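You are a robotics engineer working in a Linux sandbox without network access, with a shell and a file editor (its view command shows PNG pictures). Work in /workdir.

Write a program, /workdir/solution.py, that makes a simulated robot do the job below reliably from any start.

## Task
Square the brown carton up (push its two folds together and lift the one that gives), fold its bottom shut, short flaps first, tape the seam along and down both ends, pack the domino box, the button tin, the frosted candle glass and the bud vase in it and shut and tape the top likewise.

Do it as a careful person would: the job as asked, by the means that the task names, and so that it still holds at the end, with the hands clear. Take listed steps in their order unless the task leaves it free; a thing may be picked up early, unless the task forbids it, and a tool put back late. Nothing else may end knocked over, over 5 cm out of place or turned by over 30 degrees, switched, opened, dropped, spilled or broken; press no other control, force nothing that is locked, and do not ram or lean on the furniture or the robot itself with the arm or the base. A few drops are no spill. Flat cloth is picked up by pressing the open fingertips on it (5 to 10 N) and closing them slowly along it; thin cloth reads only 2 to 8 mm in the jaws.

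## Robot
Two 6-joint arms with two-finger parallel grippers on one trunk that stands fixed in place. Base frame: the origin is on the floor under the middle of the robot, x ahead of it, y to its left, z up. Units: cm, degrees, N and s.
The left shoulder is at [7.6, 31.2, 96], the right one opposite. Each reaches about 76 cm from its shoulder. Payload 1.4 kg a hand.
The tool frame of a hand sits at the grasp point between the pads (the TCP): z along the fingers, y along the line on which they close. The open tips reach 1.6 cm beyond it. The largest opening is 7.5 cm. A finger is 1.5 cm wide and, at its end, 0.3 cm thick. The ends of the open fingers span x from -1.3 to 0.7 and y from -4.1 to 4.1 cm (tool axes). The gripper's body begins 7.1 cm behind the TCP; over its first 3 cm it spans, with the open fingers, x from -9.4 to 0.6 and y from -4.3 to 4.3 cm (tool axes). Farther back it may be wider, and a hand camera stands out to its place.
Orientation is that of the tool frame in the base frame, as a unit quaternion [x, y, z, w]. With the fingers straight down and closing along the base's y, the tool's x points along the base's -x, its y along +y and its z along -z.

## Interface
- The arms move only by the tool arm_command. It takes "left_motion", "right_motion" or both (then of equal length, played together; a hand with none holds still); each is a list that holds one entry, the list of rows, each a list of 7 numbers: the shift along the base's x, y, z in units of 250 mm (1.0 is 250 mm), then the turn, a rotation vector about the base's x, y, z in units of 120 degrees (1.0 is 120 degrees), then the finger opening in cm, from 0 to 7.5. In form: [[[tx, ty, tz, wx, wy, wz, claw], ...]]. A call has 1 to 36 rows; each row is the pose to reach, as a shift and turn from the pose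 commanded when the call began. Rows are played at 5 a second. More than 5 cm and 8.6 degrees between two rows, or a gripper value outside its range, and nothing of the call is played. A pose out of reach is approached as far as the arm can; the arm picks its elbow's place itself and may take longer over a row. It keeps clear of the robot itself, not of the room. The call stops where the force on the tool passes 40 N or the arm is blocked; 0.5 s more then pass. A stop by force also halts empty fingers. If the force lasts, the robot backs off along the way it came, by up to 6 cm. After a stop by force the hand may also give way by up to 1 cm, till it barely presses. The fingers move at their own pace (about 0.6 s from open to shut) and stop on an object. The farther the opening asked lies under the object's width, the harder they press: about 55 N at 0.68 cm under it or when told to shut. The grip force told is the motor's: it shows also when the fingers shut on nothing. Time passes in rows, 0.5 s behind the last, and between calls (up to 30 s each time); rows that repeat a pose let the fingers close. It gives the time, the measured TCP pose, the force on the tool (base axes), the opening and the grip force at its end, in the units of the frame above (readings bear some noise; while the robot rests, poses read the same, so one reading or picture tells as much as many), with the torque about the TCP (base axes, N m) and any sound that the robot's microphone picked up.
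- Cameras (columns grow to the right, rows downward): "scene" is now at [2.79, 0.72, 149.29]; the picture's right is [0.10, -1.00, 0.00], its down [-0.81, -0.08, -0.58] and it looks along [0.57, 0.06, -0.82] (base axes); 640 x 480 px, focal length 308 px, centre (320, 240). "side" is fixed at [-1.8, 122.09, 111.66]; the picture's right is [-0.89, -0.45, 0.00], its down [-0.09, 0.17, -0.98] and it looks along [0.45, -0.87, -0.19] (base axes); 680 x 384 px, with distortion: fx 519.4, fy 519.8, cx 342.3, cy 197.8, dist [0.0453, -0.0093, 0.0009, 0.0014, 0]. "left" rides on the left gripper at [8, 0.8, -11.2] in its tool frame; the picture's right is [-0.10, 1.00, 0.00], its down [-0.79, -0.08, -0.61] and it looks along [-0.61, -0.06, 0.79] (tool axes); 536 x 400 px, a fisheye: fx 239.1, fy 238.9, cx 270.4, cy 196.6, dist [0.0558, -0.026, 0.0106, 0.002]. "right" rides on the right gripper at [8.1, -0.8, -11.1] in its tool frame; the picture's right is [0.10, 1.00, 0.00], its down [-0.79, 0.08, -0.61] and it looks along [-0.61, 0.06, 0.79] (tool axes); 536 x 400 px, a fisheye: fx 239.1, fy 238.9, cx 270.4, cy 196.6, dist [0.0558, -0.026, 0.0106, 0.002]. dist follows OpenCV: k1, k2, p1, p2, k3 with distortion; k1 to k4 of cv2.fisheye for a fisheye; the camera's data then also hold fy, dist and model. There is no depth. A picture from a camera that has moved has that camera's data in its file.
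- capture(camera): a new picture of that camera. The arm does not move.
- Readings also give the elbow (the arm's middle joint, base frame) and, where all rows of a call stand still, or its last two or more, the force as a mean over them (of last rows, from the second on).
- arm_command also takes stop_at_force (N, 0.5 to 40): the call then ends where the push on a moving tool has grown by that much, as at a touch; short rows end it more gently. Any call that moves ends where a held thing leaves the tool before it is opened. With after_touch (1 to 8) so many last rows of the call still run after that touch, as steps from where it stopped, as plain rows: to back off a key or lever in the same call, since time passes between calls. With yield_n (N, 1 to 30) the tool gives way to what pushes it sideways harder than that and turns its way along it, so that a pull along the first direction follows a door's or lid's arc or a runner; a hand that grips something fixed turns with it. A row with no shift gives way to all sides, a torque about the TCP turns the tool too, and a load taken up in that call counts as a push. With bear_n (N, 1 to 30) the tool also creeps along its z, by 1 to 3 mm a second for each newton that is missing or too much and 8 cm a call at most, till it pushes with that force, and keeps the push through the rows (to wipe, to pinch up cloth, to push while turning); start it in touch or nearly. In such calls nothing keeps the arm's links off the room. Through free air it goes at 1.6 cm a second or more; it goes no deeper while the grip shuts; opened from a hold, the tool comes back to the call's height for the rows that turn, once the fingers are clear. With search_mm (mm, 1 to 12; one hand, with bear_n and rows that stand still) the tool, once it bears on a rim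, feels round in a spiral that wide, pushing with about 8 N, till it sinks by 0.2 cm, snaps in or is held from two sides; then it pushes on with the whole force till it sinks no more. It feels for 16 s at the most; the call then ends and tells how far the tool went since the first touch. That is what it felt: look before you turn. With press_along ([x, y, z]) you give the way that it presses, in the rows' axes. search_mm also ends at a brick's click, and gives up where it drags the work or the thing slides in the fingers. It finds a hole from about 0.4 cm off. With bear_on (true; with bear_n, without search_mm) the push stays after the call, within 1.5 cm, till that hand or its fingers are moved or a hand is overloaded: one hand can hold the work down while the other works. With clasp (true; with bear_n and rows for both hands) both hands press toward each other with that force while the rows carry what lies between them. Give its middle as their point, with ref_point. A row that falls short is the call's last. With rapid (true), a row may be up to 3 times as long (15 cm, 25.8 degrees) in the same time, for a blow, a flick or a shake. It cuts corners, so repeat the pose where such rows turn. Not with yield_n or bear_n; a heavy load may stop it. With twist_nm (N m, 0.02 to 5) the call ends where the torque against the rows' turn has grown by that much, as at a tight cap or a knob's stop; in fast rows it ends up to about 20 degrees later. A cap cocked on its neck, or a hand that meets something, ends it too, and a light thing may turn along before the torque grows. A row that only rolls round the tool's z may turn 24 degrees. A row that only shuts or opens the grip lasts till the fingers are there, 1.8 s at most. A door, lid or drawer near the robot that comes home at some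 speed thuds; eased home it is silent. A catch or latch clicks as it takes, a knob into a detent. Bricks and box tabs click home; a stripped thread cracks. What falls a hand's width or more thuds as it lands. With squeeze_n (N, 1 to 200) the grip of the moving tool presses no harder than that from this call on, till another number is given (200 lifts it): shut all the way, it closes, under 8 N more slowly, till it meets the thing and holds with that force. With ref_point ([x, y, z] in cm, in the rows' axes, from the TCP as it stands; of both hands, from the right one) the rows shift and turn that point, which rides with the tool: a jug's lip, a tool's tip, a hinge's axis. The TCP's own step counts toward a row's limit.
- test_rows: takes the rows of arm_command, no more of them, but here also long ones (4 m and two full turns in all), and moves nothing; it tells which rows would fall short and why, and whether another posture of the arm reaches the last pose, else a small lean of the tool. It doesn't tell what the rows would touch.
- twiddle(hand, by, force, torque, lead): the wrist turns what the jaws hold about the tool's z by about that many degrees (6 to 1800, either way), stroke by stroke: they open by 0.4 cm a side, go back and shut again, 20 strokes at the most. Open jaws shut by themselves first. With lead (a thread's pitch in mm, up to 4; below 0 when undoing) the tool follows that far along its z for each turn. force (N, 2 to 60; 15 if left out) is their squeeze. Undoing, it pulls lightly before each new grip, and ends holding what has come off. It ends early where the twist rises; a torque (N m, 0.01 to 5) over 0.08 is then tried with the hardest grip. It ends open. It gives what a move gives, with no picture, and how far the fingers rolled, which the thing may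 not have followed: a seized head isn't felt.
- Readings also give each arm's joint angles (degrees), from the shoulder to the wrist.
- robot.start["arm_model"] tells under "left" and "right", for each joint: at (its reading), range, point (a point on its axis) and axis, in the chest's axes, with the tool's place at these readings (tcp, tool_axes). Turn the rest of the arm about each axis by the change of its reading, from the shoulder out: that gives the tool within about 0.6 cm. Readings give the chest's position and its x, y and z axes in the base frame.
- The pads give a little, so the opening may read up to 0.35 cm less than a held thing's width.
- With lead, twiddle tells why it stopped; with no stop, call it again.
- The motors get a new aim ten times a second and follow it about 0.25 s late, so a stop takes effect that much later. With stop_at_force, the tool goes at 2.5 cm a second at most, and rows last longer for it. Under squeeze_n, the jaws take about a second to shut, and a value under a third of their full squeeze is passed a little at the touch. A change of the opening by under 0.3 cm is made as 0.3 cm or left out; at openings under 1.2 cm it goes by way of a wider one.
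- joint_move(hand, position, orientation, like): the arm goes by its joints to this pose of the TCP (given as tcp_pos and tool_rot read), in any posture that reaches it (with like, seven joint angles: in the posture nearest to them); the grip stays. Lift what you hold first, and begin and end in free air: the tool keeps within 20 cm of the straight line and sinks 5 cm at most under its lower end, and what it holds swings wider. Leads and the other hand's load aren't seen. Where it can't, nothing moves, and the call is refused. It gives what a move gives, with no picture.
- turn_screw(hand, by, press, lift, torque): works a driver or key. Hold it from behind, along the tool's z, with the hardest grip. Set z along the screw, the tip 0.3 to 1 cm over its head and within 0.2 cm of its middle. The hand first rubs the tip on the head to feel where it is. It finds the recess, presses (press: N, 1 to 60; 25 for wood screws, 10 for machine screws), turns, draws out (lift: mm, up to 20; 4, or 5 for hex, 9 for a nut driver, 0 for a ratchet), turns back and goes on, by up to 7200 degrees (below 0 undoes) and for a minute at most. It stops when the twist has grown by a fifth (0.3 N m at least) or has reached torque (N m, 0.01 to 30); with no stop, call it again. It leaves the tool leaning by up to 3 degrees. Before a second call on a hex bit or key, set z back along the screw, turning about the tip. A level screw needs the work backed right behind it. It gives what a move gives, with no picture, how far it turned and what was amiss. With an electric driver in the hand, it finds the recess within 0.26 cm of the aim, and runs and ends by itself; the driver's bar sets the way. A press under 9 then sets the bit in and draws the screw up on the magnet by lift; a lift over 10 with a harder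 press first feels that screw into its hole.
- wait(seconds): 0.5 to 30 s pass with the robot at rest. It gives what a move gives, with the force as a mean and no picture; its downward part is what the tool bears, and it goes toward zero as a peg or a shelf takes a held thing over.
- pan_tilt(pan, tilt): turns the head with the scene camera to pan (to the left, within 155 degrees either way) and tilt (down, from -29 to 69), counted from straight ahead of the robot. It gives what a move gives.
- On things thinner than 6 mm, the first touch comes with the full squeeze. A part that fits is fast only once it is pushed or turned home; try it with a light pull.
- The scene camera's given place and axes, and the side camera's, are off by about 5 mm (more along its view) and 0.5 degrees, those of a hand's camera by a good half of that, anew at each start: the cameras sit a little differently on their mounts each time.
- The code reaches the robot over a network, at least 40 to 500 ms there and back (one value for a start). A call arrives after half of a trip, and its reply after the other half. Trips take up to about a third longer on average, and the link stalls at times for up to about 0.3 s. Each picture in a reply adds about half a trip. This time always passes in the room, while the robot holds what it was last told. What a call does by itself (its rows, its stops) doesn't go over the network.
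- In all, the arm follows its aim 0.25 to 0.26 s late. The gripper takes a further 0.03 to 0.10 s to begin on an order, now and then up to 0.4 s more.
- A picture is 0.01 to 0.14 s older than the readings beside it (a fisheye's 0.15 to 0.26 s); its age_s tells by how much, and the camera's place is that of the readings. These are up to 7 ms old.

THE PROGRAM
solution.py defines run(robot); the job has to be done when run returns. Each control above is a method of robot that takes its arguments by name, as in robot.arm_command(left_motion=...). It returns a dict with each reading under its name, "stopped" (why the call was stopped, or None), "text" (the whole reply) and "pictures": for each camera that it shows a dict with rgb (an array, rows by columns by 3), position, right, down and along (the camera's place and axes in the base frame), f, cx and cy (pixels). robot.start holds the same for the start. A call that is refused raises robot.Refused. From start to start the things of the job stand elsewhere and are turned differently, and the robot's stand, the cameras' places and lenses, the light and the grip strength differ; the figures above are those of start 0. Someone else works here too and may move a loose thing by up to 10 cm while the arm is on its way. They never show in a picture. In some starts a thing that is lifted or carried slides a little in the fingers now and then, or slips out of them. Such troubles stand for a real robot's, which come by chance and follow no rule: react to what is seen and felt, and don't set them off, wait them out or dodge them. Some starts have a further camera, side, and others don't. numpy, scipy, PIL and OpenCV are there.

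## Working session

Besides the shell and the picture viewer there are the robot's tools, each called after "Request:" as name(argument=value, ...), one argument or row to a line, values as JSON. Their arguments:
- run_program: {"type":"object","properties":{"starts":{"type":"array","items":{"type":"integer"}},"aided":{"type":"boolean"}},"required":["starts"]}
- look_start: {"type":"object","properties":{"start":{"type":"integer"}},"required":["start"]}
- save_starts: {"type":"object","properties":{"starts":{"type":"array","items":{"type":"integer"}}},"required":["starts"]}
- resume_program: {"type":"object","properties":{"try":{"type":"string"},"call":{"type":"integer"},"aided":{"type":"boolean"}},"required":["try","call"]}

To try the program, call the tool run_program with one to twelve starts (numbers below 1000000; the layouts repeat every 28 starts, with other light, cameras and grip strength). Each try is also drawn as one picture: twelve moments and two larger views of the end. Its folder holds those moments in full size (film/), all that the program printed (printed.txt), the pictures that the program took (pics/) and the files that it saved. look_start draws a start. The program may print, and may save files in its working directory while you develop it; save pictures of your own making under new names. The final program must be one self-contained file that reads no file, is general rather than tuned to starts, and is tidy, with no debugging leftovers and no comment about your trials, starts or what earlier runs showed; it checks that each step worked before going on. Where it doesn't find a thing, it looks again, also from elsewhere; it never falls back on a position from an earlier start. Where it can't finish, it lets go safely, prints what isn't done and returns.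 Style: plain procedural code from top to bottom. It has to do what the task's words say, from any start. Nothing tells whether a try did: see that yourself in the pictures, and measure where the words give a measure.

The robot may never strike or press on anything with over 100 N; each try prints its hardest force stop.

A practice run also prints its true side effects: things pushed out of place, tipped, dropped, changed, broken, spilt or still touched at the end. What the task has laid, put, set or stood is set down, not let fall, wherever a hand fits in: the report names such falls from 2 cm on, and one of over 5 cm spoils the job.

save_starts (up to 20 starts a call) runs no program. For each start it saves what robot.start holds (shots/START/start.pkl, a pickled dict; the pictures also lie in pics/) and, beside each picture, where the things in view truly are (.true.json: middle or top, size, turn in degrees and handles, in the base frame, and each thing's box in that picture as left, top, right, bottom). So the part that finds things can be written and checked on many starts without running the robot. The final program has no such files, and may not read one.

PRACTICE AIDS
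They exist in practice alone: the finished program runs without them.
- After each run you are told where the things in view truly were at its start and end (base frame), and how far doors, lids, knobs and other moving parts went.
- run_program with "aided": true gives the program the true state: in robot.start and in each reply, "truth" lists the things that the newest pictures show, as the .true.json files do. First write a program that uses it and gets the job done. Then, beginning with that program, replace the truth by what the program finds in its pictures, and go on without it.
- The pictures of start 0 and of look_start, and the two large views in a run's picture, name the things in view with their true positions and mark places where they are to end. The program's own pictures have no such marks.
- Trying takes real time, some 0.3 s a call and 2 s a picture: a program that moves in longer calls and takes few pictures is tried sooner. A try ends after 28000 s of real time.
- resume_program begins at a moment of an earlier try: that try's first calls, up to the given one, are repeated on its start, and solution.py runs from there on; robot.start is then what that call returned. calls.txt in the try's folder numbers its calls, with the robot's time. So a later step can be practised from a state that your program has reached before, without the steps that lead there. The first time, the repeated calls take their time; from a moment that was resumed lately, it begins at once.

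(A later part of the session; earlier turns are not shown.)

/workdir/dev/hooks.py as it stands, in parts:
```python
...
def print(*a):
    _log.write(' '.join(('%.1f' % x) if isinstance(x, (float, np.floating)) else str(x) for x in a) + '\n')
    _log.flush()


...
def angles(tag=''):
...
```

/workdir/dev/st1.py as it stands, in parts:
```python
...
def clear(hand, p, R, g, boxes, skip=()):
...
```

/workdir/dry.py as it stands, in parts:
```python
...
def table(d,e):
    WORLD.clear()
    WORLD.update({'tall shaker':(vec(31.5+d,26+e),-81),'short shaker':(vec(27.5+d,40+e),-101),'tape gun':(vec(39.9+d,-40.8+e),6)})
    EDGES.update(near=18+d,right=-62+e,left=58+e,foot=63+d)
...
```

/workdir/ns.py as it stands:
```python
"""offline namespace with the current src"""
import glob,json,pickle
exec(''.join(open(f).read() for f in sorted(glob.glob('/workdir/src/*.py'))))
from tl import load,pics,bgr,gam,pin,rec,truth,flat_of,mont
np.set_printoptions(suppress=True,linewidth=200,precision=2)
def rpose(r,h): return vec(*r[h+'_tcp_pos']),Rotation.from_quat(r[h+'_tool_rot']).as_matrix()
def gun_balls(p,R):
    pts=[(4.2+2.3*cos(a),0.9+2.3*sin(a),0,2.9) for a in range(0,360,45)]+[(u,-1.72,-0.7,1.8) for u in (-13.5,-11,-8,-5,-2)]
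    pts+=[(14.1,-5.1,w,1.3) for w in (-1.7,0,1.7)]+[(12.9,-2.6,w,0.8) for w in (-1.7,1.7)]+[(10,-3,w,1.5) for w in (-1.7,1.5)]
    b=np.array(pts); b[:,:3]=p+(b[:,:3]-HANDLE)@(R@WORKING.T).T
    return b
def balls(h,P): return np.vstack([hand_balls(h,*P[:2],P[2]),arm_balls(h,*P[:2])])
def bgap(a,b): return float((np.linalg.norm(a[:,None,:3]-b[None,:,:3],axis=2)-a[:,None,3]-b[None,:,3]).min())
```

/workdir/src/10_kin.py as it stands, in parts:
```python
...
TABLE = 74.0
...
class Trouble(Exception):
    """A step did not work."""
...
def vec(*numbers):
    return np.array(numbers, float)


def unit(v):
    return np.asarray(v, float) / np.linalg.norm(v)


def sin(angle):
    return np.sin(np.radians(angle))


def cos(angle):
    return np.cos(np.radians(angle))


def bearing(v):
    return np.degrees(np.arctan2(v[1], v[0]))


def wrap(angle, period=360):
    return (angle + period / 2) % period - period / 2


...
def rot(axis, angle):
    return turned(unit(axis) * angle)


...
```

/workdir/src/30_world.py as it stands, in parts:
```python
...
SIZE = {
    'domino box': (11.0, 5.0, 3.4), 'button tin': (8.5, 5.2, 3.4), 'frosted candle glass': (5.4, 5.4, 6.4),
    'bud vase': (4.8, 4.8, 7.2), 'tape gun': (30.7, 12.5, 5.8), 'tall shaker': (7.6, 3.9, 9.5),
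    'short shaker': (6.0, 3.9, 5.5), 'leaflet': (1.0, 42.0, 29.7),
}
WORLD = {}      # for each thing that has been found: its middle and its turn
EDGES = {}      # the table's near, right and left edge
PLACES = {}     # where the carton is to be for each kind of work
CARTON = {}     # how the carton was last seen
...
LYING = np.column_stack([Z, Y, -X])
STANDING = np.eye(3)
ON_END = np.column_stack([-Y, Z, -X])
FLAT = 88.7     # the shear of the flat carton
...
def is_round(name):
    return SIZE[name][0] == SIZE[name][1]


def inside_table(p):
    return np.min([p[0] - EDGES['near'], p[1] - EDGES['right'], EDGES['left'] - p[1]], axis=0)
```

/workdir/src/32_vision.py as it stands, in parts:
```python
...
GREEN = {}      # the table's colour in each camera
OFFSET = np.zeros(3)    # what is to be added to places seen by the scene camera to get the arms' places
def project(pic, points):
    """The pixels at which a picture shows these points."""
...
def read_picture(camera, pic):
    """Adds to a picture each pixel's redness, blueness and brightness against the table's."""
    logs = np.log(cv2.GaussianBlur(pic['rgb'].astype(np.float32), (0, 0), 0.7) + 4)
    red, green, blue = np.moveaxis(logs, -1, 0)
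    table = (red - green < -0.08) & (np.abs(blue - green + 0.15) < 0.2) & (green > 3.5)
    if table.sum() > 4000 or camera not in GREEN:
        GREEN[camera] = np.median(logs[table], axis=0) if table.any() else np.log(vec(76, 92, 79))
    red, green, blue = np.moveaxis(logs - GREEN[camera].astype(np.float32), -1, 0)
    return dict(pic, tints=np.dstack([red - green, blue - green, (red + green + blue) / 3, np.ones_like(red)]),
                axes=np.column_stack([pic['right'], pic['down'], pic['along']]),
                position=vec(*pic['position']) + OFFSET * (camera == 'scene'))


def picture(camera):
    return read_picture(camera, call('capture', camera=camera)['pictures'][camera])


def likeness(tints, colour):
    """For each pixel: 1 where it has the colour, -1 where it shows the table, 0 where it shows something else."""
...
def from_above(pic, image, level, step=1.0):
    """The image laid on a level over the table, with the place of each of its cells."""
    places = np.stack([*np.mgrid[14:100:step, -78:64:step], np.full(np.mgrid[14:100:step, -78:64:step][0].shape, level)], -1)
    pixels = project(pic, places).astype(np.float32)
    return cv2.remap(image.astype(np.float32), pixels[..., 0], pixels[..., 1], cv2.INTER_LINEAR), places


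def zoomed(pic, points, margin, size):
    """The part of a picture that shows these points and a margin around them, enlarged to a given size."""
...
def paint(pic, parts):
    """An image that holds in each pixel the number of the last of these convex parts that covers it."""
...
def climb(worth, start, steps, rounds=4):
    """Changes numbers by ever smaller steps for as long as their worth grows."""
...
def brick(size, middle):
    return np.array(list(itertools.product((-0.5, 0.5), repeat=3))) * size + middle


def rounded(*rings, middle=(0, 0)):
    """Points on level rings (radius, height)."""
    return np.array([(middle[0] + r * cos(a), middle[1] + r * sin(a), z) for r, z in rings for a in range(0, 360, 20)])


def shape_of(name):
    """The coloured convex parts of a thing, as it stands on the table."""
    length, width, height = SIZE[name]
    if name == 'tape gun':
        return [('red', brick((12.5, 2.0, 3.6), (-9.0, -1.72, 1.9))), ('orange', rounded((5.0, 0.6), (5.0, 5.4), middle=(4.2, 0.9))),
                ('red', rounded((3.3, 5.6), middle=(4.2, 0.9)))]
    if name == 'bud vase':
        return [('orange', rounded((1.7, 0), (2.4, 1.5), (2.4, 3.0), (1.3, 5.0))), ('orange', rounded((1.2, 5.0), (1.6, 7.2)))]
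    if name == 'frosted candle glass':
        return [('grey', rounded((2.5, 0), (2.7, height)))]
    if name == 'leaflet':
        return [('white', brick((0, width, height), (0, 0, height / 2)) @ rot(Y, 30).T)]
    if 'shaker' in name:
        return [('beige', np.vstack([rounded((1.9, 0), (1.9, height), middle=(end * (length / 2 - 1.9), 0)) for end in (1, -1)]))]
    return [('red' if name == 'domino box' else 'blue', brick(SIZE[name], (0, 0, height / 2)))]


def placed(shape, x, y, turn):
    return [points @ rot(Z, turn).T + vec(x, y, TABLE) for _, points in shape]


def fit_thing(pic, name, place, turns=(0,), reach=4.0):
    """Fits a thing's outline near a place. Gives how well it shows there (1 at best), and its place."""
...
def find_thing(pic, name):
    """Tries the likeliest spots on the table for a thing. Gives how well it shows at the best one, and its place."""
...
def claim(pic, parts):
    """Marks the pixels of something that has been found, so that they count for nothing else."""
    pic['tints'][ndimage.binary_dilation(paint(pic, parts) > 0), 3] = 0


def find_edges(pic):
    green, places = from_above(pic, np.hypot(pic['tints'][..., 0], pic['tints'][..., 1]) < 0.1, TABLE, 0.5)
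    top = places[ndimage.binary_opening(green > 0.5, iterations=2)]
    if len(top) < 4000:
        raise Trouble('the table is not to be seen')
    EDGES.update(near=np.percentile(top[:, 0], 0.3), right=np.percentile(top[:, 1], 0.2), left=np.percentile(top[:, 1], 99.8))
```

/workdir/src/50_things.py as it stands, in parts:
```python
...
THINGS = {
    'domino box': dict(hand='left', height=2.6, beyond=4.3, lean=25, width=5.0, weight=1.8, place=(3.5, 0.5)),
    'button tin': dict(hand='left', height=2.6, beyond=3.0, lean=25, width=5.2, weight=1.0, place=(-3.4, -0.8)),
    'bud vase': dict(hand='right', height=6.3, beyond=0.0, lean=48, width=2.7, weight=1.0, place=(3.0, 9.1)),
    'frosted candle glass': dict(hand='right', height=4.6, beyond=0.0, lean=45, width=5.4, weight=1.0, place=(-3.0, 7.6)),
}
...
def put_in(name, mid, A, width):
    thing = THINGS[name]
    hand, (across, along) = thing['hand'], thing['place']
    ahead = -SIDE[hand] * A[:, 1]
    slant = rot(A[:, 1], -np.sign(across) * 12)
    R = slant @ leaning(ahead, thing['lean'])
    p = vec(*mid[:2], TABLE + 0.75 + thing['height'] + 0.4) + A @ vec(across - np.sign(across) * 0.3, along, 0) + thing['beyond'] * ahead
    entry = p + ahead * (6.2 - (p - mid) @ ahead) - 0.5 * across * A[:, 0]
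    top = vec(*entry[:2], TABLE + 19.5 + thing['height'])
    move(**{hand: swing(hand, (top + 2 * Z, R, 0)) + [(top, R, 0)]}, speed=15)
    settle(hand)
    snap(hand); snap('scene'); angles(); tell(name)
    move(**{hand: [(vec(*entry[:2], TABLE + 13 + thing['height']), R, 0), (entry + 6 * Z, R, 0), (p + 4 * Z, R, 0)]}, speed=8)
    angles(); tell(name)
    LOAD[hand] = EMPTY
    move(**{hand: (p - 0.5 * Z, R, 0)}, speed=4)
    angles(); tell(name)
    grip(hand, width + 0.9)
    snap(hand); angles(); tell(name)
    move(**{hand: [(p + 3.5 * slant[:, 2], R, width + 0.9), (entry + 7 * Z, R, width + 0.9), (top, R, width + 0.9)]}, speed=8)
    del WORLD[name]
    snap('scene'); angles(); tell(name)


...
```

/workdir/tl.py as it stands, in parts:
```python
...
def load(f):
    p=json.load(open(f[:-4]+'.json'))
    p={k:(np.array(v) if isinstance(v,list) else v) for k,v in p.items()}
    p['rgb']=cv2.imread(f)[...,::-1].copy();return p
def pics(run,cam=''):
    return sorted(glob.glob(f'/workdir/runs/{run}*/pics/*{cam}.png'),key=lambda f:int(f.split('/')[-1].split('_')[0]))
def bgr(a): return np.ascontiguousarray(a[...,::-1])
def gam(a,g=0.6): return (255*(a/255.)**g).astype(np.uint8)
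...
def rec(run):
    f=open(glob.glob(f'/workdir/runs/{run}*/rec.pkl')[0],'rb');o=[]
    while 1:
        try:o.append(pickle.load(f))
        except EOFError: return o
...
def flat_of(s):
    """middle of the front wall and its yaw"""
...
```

```bash
cd /workdir && python - <<'E'
def sub(f,a,b,n=1):
    s=open(f).read(); assert a in s,(f,a); open(f,'w').write(s.replace(a,b) if n==0 else s.replace(a,b,n))
f='/workdir/src/32_vision.py'
sub(f,"""        return [('red', brick((12.5, 2.0, 3.6), (-9.0, -1.72, 1.9))), ('orange', rounded((5.0, 0.6), (5.0, 5.4), middle=(4.2, 0.9))),
                ('red', rounded((3.3, 5.6), middle=(4.2, 0.9)))]""","""        return [('red', brick((12.6, 2.0, 3.6), (-9.0, -1.75, 2.9))), ('orange', rounded((5.3, 0.6), (5.3, 5.4), middle=(3.5, 0.8))),
                ('red', rounded((3.4, 5.6), middle=(3.5, 0.8)))]""")
sub(f,"rounded((1.2, 5.0), (1.6, 7.2))","rounded((1.2, 5.0), (1.4, 7.1))")
sub(f,"rounded((2.5, 0), (2.7, height))","rounded((2.2, 0.6), (2.75, 6.6))")
sub(f,"rounded((1.9, 0), (1.9, height), middle=(end * (length / 2 - 1.9), 0))","rounded((1.6, 0.3), (2.2, height - 0.4), middle=(end * (length / 2 - 1.7), 0))")
sub(f,"""    return dict(pic, tints=np.dstack([red - green, blue - green, (red + green + blue) / 3, np.ones_like(red)]),
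""","""    return dict(pic, tints=np.dstack([red - green, blue - green, (red + green + blue) / 3, np.ones_like(red)]),
                cx=pic['cx'] - 0.5, cy=pic['cy'] - 0.5,
""")
open(f,'a').write('''

def carton_panels(numbers):
    """The corners of the carton's walls and flaps, and its middle, for x, y, turn, shear and four flap angles."""
    x, y, turn, shear, *flaps = numbers
    across, along = 7.67 * vec(cos(shear), sin(shear), 0), 11.17 * Y
    panels = []
    for middle, half, height, angle in zip((across, -across, along, -along), (along, along, across, across), (5.1, 5.1, 4.7, 4.7), flaps):
        out = unit(np.cross(half, Z))
        out *= np.sign(out @ middle)
        middle, narrow = middle + 0.17 * out, half - 0.2 * unit(half)
        low, high = middle - height * Z, middle + height * Z
        rim = high + 7.5 * (cos(angle) * Z - sin(angle) * out)
        foot = low - 7.5 * (out if CARTON['shut'] else Z)
        panels += [(low - half, low + half, high + half, high - half), (high - narrow, high + narrow, rim + narrow, rim - narrow),
                   (low - narrow, low + narrow, foot + narrow, foot - narrow)]
    panels = np.array(panels) @ (rot(Z, turn) @ CARTON['stance']).T
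    mid = vec(x, y, TABLE - panels[..., 2].min())
    return panels + mid, mid


def carton_numbers():
    return vec(*CARTON['mid'][:2], CARTON['turn'], CARTON['shear'], *CARTON['flaps'])


def fit_carton(pic, start, steps, reach=5.0):
    """Fits the carton's outline and the edges between its panels. Gives how well it shows (1 at best), and its numbers."""
    view = zoomed(pic, carton_panels(start)[0].reshape(-1, 3), reach, 260)
    card, tape = likeness(view['tints'], 'card'), likeness(view['tints'], 'orange')
    like = np.where(tape > 0, np.maximum(tape, card), card)
    if 'leaflet' in WORLD:
        behind = paint(view, placed(shape_of('leaflet'), *WORLD['leaflet'][0], WORLD['leaflet'][1])) > 0
        like[behind] -= np.maximum(likeness(view['tints'], 'white'), 0)[behind] + 0.2 * (like[behind] <= 0)
    weight, light = np.maximum(card, 0), view['tints'][..., 2]
    layers = [(like - 8 * weight * light ** 2).ravel(), weight.ravel(), (weight * light).ravel()]

    def labels(numbers):
        panels = carton_panels(numbers)[0]
        middles = panels.mean(1)
        return paint(view, panels[np.argsort(middles[:, 2] - np.linalg.norm(middles - pic['position'], axis=1))])

    def worth(numbers):
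        each = labels(numbers).ravel()
        gain, area, total = (np.bincount(each, layer, 13)[1:] for layer in layers)
        return gain.sum() + 8 * (total ** 2 / (area + 1e-3)).sum() - 3 * np.abs((numbers - start)[3:]).sum()
    best = climb(worth, start, steps * (np.arange(8) < 3), 2)[0]
    best = climb(worth, best, steps * np.where(np.arange(8) < 3, 0.5, 1), 5)[0]
    inside = labels(best) > 0
    rim = ndimage.binary_dilation(inside, iterations=8) & ~ndimage.binary_dilation(inside, iterations=3)
    return like[inside].sum() / max(inside.sum(), 200) - 2 * np.maximum(like, 0)[rim].mean(), best


def keep_carton(numbers):
    panels, mid = carton_panels(numbers)
    CARTON.update(mid=mid, turn=numbers[2], shear=numbers[3], flaps=list(numbers[4:]))
    corners = (panels.reshape(-1, 3) - mid) @ rot(Z, numbers[2])
    WORLD['carton'] = (mid + rot(Z, numbers[2]) @ (corners.max(0) + corners.min(0)) / 2, numbers[2])
    SIZE['carton'] = tuple(np.ptp(corners, axis=0))
    return mid, rot(Z, numbers[2])


def carton_steps():
    """The first steps by which the carton's numbers are tried: those that are fixed have none."""
    flat, locked = abs(CARTON['shear']) > 80, CARTON['shut'] or max(CARTON['flaps'][2:]) > 70
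    return vec(2, 2, 6, 0 if flat or locked else 6, *[0 if flat else 12] * 4)


def see_carton(**expected):
    """Looks where the carton is, near where it should be. Gives its middle and its axes."""
    CARTON.update(expected)
    pic, start = picture('scene'), carton_numbers()
    shows, best = fit_carton(pic, start, carton_steps())
    if shows < 0.7:
        for x, y, turn in itertools.product((-6, 0, 6), (-6, 0, 6), (-20, 0, 20)):
            shows, best = max((shows, best), fit_carton(pic, start + vec(x, y, turn, 0, 0, 0, 0, 0), carton_steps()), key=lambda one: one[0])
            if shows > 0.75:
                break
    if shows < 0.5:
        raise Trouble('the carton is not as it should be')
    return keep_carton(best)


def find_flat(pic):
    """Finds the flat carton. Its bottom flaps are those that leave the short wall on the left in the upper layer."""
    like, places = from_above(pic, likeness(pic['tints'], 'card'), TABLE + 0.7, 0.5)
    patches = ndimage.label(ndimage.binary_opening(like > 0.3, iterations=3) & (inside_table(np.moveaxis(places, -1, 0)) > -2)
                            & (places[..., 0] < EDGES['near'] + 60))[0]
    if not patches.any():
        return False
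    middle, size, turn = cv2.minAreaRect(places[patches == np.bincount(patches.ravel())[1:].argmax() + 1][:, :2].astype(np.float32))
    CARTON.update(stance=LYING, shut=False, shear=-FLAT, flaps=[0, 0, 0, 0])
    shows, best = fit_carton(pic, vec(*middle, wrap(turn + 90 * (size[0] > size[1]), 180), -FLAT, 0, 0, 0, 0), carton_steps())
    mid, A = keep_carton(best)
    spots = mid + 0.3 * Z + np.arange(-11, 11.1, 0.5)[:, None, None] * A[:, 0] + np.arange(-6, 6.01, 0.1)[:, None] * A[:, 1]
    pixels = project(pic, spots).astype(np.float32)
    light = cv2.remap(pic['tints'][..., 2], pixels[..., 0], pixels[..., 1], cv2.INTER_LINEAR).mean(0)
    groove = (light[:-14] + light[14:]) / 2 - light[7:-7]
    if groove[:40].max() > groove[-40:].max():
        keep_carton(best + vec(0, 0, wrap(best[2] + 180) - best[2], 0, 0, 0, 0, 0))
    print('flat', shows, groove[:40].max() * 100, groove[-40:].max() * 100)
    return shows > 0.7


def look():
    """Finds all that stands on the table. Gives the names of the things that show well."""
    pic, shown = picture('scene'), []
    if not EDGES:
        find_edges(pic)
    for name in ('leaflet', 'carton', 'tape gun', 'domino box', 'button tin', 'bud vase', 'tall shaker', 'short shaker', 'frosted candle glass'):
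        if name == 'carton':
            if CARTON or find_flat(pic):
                claim(pic, carton_panels(carton_numbers())[0])
                shown.append(name)
        elif name not in PACKED:
            shows, place = find_thing(pic, name)
            if shows > (0.35 if name == 'leaflet' else 0.45):
                WORLD[name] = (place[0], 0 if is_round(name) else place[1])
                claim(pic, placed(shape_of(name), *place[0], place[1]))
                shown.append(name)
    return shown
''')
sub('/workdir/src/30_world.py',"PLACES = {} ","PACKED = []     # the things that are in the carton\nPLACES = {} ")
sub('/workdir/src/50_things.py',"    del WORLD[name]\n","    del WORLD[name]\n    PACKED.append(name)\n")
E
cat > /tmp/v4.py <<'E'
import ns; from ns import *
import time
L={}
for s in range(28):
    for d in (GREEN,WORLD,CARTON,EDGES): d.clear()
    raw=load(f'/workdir/shots/{s}/pics/000_scene.png'); ns.picture=lambda c:read_picture(c,raw)
    ns.print=lambda *a:print(s,np.round(a[1:],2),end=' ')
    t=time.time(); sh=look(); c,yaw=flat_of(s); c=c-7.5*rot(Z,yaw+90)[:,1]
    print(CARTON and ((CARTON['mid']-c)[:2].round(1),round(wrap(CARTON['turn']-yaw-90),1)),len(sh),np.round([*WORLD['leaflet'][0],WORLD['leaflet'][1]]) if 'leaflet' in WORLD else '','%.1fs'%(time.time()-t))
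    L[s]=WORLD.get('leaflet')
pickle.dump(L,open('/workdir/leaf.pkl','wb'))
E
./py /tmp/v4.py 2>&1 | sed 's/array//;s/np.float64//'
```

```text
0 [ 0.84  1.59 20.71] (([0.3, 0.2]), (0.1)) 8 [ 84.  -0. -34.] 0.7s
1 [ 0.97  0.34 24.75] (([ 0.5, -0.4]), (0.6)) 8 [69. -3. -6.] 0.7s
2 [0.56 0.59 4.79] (([0.6, 0.6]), (4.5)) 7 [ 81. -12.   4.] 0.7s
3 [ 0.98  0.85 23.49] (([0. , 0.3]), (0.0)) 8 [64. -2.  0.] 0.7s
4 [ 0.94  0.48 26.63] (([0.5, 0.2]), (0.5)) 9 [66. -3.  0.] 0.7s
5 [ 0.9   0.63 27.4 ] (([-0.3, -1. ]), (-0.3)) 7 [73.  5. -3.] 0.6s
6 [ 0.67  4.73 21.83] (([0.2, 0.7]), (0.1)) 8 [82.  1. -9.] 0.7s
7 [ 0.89  0.41 20.06] (([ 0.3, -0.7]), (0.3)) 8 [ 83. -11.   0.] 0.7s
8 [ 0.72  7.39 25.33] (([0.3, 0. ]), (-0.2)) 9 [ 82. -11.   4.] 0.7s
9 [ 0.84  0.29 22.42] (([ 0. , -0.1]), (0.4)) 7 [75.  9. -3.] 0.7s
10 [ 0.92  0.38 18.82] (([-0.4, -0.3]), (0.5)) 9 [ 79. -10.   3.] 0.8s
11 [ 0.93  0.69 28.05] (([0.2, 0.3]), (0.2)) 8 [74. -2.  1.] 0.7s
12 [ 0.7   8.24 22.52] (([ 1.1, -0.9]), (0.2)) 8 [85. -7. 10.] 0.8s
13 [ 0.7  1.  11.8] (([-0.4,  0.5]), (0.0)) 6 [68. 47. 49.] 0.7s
14 [ 0.99 18.02  0.16] (([0.2, 0.2]), (-0.3)) 9 [78.  0.  0.] 0.7s
15 [ 0.88  6.01 19.18] (([-0.1, -0.1]), (-0.4)) 6 [ 77.   6. -22.] 0.7s
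16 [ 0.93  0.39 17.3 ] (([0.9, 0.2]), (0.3)) 9 [70. -2.  0.] 0.7s
17 [ 0.79  0.6  16.87] (([-0.3,  1.4]), (0.4)) 6 [78.  3.  0.] 0.6s
18 [ 0.57  7.87 18.68] (([1.1, 0.5]), (-0.8)) 6 [ 37. -31. -24.] 0.7s
19 [ 0.81  0.95 16.52] (([ 0.1, -1.4]), (-0.8)) 5 [ 64. -57. -48.] 0.7s
20 [ 0.71  6.03 21.93] (([0.1, 0.8]), (1.1)) 9 [83. -0. 10.] 0.7s
21 [0.68 0.5  6.82] (([0.8, 0.6]), (4.1)) 6 [ 57. -49. -36.] 0.7s
22 [ 0.89  0.54 22.89] (([-1.,  1.]), (-0.4)) 7 [63.  4.  6.] 0.6s
23 [ 0.92  0.47 19.99] (([-0.3,  0.6]), (0.0)) 6 [ 59. -50. -50.] 0.7s
24 [ 0.95  0.26 15.65] (([0.1, 1.1]), (0.1)) 9 [64.  4.  0.] 0.7s
25 [ 0.57 10.47 21.72] (([-0.5, -0.9]), (-0.2)) 7 [75. -4.  0.] 0.7s
26 [ 0.67  6.84 20.18] (([0.4, 0.6]), (0.3)) 5 [ 51. -48. -45.] 0.6s
27 [ 0.97  0.35 28.36] (([0.3, 0.6]), (0.0)) 8 [77.  9. -4.] 0.7s
```

```bash
cd /workdir
ls runs/088_start30/pics runs/089_start30/pics runs/090_start30/pics runs/092_start30/pics runs/095_start30/pics| grep "scene.png\|runs" | tr '\n' ' ' | sed 's/_scene.png//g'; grep -h MARK runs/088_start30/log.txt runs/089*/log.txt runs/090*/log.txt runs/092*/log.txt runs/095*/log.txt runs/096*/log.txt | tr '\n' ' '; grep -c . runs/092_start30/calls.txt; grep capture runs/092_start30/calls.txt | tail -4
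```

```text
runs/088_start30/pics: 000 002 024 033 052 067 runs/089_start30/pics: 034 057 071 076 086 runs/090_start30/pics: 089 102 116 130 139 144 149 169 runs/092_start30/pics: 143 148 153 174 182 203 216 228 runs/095_start30/pics: 233 234 235 250 252 253 266 272 288 290 291 305 311 327 329 330 344 350 365 367 368 382 388 390 401 412 416 MARK squared 18 t=37 MARK stood 24 t=54 MARK pinched 30 t=67 MARK first 39 t=79 MARK second 51 t=97 MARK first 41 t=86 MARK second 52 t=102 MARK creased 56 t=111 MARK turned 64 t=128 MARK long 1 75 t=146 MARK long 2 88 t=166 MARK gun 108 t=197 MARK aim 118 t=216 MARK half 137 t=240 MARK aim 118 t=218 MARK half 138 t=241 MARK taped 155 t=274 MARK gun down 164 t=298 MARK on end 176 t=320 MARK upright 187 t=345 MARK domino box 226 t=404 MARK button tin 264 t=462 MARK bud vase 302 t=519 MARK frosted candle glass 340 t=576 MARK short 366 t=616 MARK caught 378 t=637 MARK turned 384 t=649 MARK long 2 408 t=687 MARK gun 415 t=699 MARK aim 425 t=719 MARK half 445 t=742 MARK taped 462 t=778 MARK done 484 t=824 187
145 257.7 s capture
164 298.4 s capture
176 320.4 s capture
187 345.2 s capture
```

```bash
cd /workdir && cat > ev.py <<'E'
import ns,re; from ns import *
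def caps(run,cam='scene'):
    d=glob.glob(f'/workdir/runs/{run}*')[0]
    nums=[int(m.group(1)) for m in re.finditer(r'#(\d+) capture '+cam,open(d+'/log.txt').read())]
    fs=[f for f in pics(run,cam) if '/000_' not in f][-len(nums):] if nums else []
    R={}
    for e in rec(run): R.setdefault(e['n'],e)
    return [(n,f,R[n]) for n,f in zip(nums,fs)]
def draw(raw,p,best,size=300):
    P=carton_panels(best)[0]; q=project(p,P.reshape(-1,3)); c=(q.min(0)+q.max(0))/2; h=max(np.ptp(q,axis=0))/2+14; k=size/2/h
    a=cv2.warpAffine(gam(bgr(raw['rgb']),0.75),np.column_stack([np.eye(2),h-c])*k,(size,size),flags=cv2.INTER_CUBIC)
    m=P.mean(1); v=dict(p,tints=a,f=p['f']*k,cx=(p['cx']-c[0]+h)*k,cy=(p['cy']-c[1]+h)*k)
    lab=paint(v,P[np.argsort(m[:,2]-np.linalg.norm(m-p['position'],axis=1))])
    a[:-1,:-1][(lab[1:,:-1]!=lab[:-1,:-1])|(lab[:-1,1:]!=lab[:-1,:-1])]=(255,0,0)
    return a
E
cat > /tmp/v5.py <<'E'
from ev import *
import time
S=STANDING
cases=[('088',18,LYING,0,0,-13,[0]*4),('089',42,S,0,0,0,[0,0,60,0]),('089',57,S,0,0,0,[0,0,87,87]),('090',65,S,0,78,0,[0,0,87,87]),('090',88,S,0,78,0,[49,49,87,87]),('092',164,S,0,78,0,[90]*4),('092',176,ON_END,1,-12,0,[0]*4),('092',187,S,1,0,0,[0]*4),
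('095',330,S,1,0,0,[0]*4),('096',367,S,1,0,0,[0,0,55,86]),('096',378,S,1,0,0,[28,0,86,86]),('096',408,S,1,78,0,[49,49,86,86])]
ims=[]; rng=np.random.default_rng(0); WORLD['leaflet']=(vec(81,-12),4)
for run,n,st,shut,turn,shear,fl in cases:
    n,f,e=min(caps(run),key=lambda c:abs(c[0]-n)); raw=load(f); p=read_picture('scene',raw); T=e['truth']
    a,b=(vec(*T[k]['centre']) for k in('brown carton','brown carton back wall')); m=(a+b)/2
    CARTON.update(stance=st,shut=bool(shut),shear=shear,flaps=fl); t=time.time()
    sc,best=fit_carton(p,vec(*(m[:2]+rng.normal(0,1.5,2)),turn+rng.normal(0,4),shear,*fl),carton_steps())
    end='top' if shut else 'bottom'
    print(run,n,'%.2f'%sc,(carton_panels(best)[1]-m).round(1),'turn %.1f/%.1f'%(best[2],turn+wrap(bearing(b-a)-turn,90)),best[3:].round(0),[round(T['brown carton %s %s flap'%(k,end)]['now']) for k in('back','front','left','right')],'%.1fs'%(time.time()-t))
    ims.append(draw(raw,p,best,250))
cv2.imwrite('v/a.png',np.vstack([np.hstack(ims[:6]),np.hstack(ims[6:])]))
E
./py /tmp/v5.py
```

```text
088 18 0.48 [ 1.2 -0.8 -0. ] turn -2.3/-1.5 [-14.   1.  44.   0.   2.] [0, 0, 0, 0] 0.4s
089 42 0.97 [ 1.7 -0.7  0. ] turn 0.5/-4.5 [-5. -2. -4. 46.  3.] [-6, -2, 44, 0] 0.3s
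089 57 0.95 [ 1.6 -0.7  0. ] turn -0.2/-2.2 [ 0. -6. -5. 93. 93.] [-9, -1, 94, 95] 0.2s
090 65 0.79 [ 1.2 -0.7  0. ] turn 78.0/76.1 [ 0. -4.  3. 77. 88.] [-5, -1, 83, 89] 0.2s
090 88 0.92 [ 1.3 -0.5  0. ] turn 76.4/75.7 [ 0. 49. 46. 81. 88.] [46, 46, 87, 87] 0.2s
092 164 0.93 [ 1.4 -0.7  0. ] turn 85.0/85.1 [ 0. 88. 87. 89. 90.] [90, 90, 90, 90] 0.2s
092 176 0.93 [ 1.1 -0.7 -0. ] turn -3.7/-3.4 [0. 4. 2. 0. 5.] [0, 1, -1, 0] 0.2s
092 187 0.95 [ 1.4 -0.7 -0.1] turn 0.8/0.7 [ 0.  1. -2.  2.  0.] [0, 1, -1, 1] 0.2s
095 333 0.73 [ 1.5 -0.6 -0.1] turn 1.3/1.5 [ 0.  4.  2.  2. -2.] [0, 1, -1, -1] 0.2s
096 367 0.88 [ 1.5 -0.6 -0.1] turn 1.3/1.5 [ 0.  2.  0. 65. 90.] [0, 1, 86, 60] 0.2s
096 378 0.80 [ 0.9 -0.7 -0.1] turn -1.4/-0.7 [  0.  28.   1.  97. 102.] [28, -1, 86, 85] 0.2s
096 408 0.91 [ 1.4 -0.6 -0.1] turn 77.2/77.6 [ 0. 49. 47. 80. 90.] [46, 46, 87, 87] 0.2s
```

View /workdir/v/a.png

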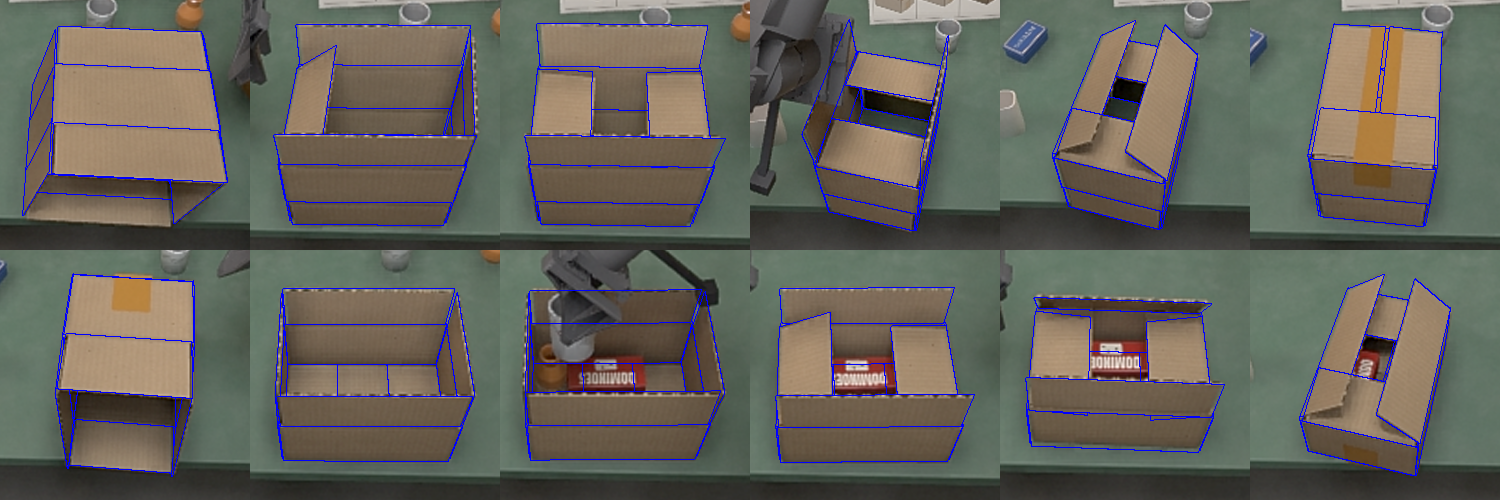

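```bash
cd /workdir && python - <<'E'
def sub(f,a,b,n=1):
    s=open(f).read(); assert a in s,(f,a); open(f,'w').write(s.replace(a,b) if n==0 else s.replace(a,b,n))
f='/workdir/src/32_vision.py'
sub(f,"weight, light = np.maximum(card, 0), view['tints'][..., 2]","weight, light = np.maximum(card, 0), np.clip(view['tints'][..., 2], -0.4, 0.7)")
sub(f,"""    return vec(2, 2, 6, 0 if flat or locked else 6, *[0 if flat else 12] * 4)""","""    return vec(2, 2, 6, 0 if flat or locked else 6, *[12 if CARTON['stance'] is STANDING else 0] * 4)""")
E
cat > /tmp/v6.py <<'E'
from ev import *
ims=[]
for run in ('095','090','096'):
  for cam in ('left','right'):
    for n,f,e in caps(run,cam):
        raw=load(f); T=e['truth']; T['tape gun']=T['red tape gun']; tcp=vec(*e['r'][cam+'_tcp_pos'])
        name=min(list(THINGS)+['tape gun'],key=lambda k:np.linalg.norm(tcp-T[k]['centre']))
        d=tcp-T[name]['centre']
        if e['r'][cam+'_gripper_width']<6.2 or d[2]<4 and name!='tape gun' or np.linalg.norm(d)>14: continue
        p=read_picture(cam,raw); t=T[name]
        sc,pl=fit_thing(p,name,(vec(*t['centre'])+0.8,t.get('yaw',0)+4))
        print(run,n,cam,name,'%.2f'%sc,(pl[0]-t['centre'][:2]).round(1),round(pl[1]-t.get('yaw',0),1))
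        a=gam(bgr(raw['rgb']),0.6)
        for q in placed(shape_of(name),*pl[0],pl[1]): cv2.polylines(a,[cv2.convexHull((project(p,q)*16).astype(np.int32))],True,(0,255,255),1,shift=4)
        ims.append(cv2.resize(a,(300,224),interpolation=cv2.INTER_AREA))
ims=ims[:15]+[ims[0]*0]*(15-len(ims))
cv2.imwrite('v/a.png',np.vstack([np.hstack(ims[i:i+5]) for i in (0,5,10)]))
E
./py /tmp/v6.py
```

```text
095 193 left domino box 0.56 [-1.   0.6] 8.5
095 210 left domino box 0.45 [ 0.1 -0.4] 1.0
095 230 left button tin 0.50 [-0.4  0. ] 4.0
095 247 left button tin 0.69 [-0.4 -0.2] 1.8
095 268 right bud vase 0.85 [ 1.6 -0.1] 4.0
095 285 right bud vase 0.93 [1.4 0.6] 4.0
095 306 right frosted candle glass 0.37 [2.7 4. ] 4.0
095 323 right frosted candle glass 0.45 [2.2 2. ] 4.0
090 92 right tape gun 0.54 [0.4 0.6] 3.2
090 105 right tape gun 0.43 [-0.1 -0.6] -0.5
096 412 right tape gun 0.43 [-0.1 -0.6] -0.5
096 474 right tape gun 0.51 [-0.4  0.4] 2.5
```

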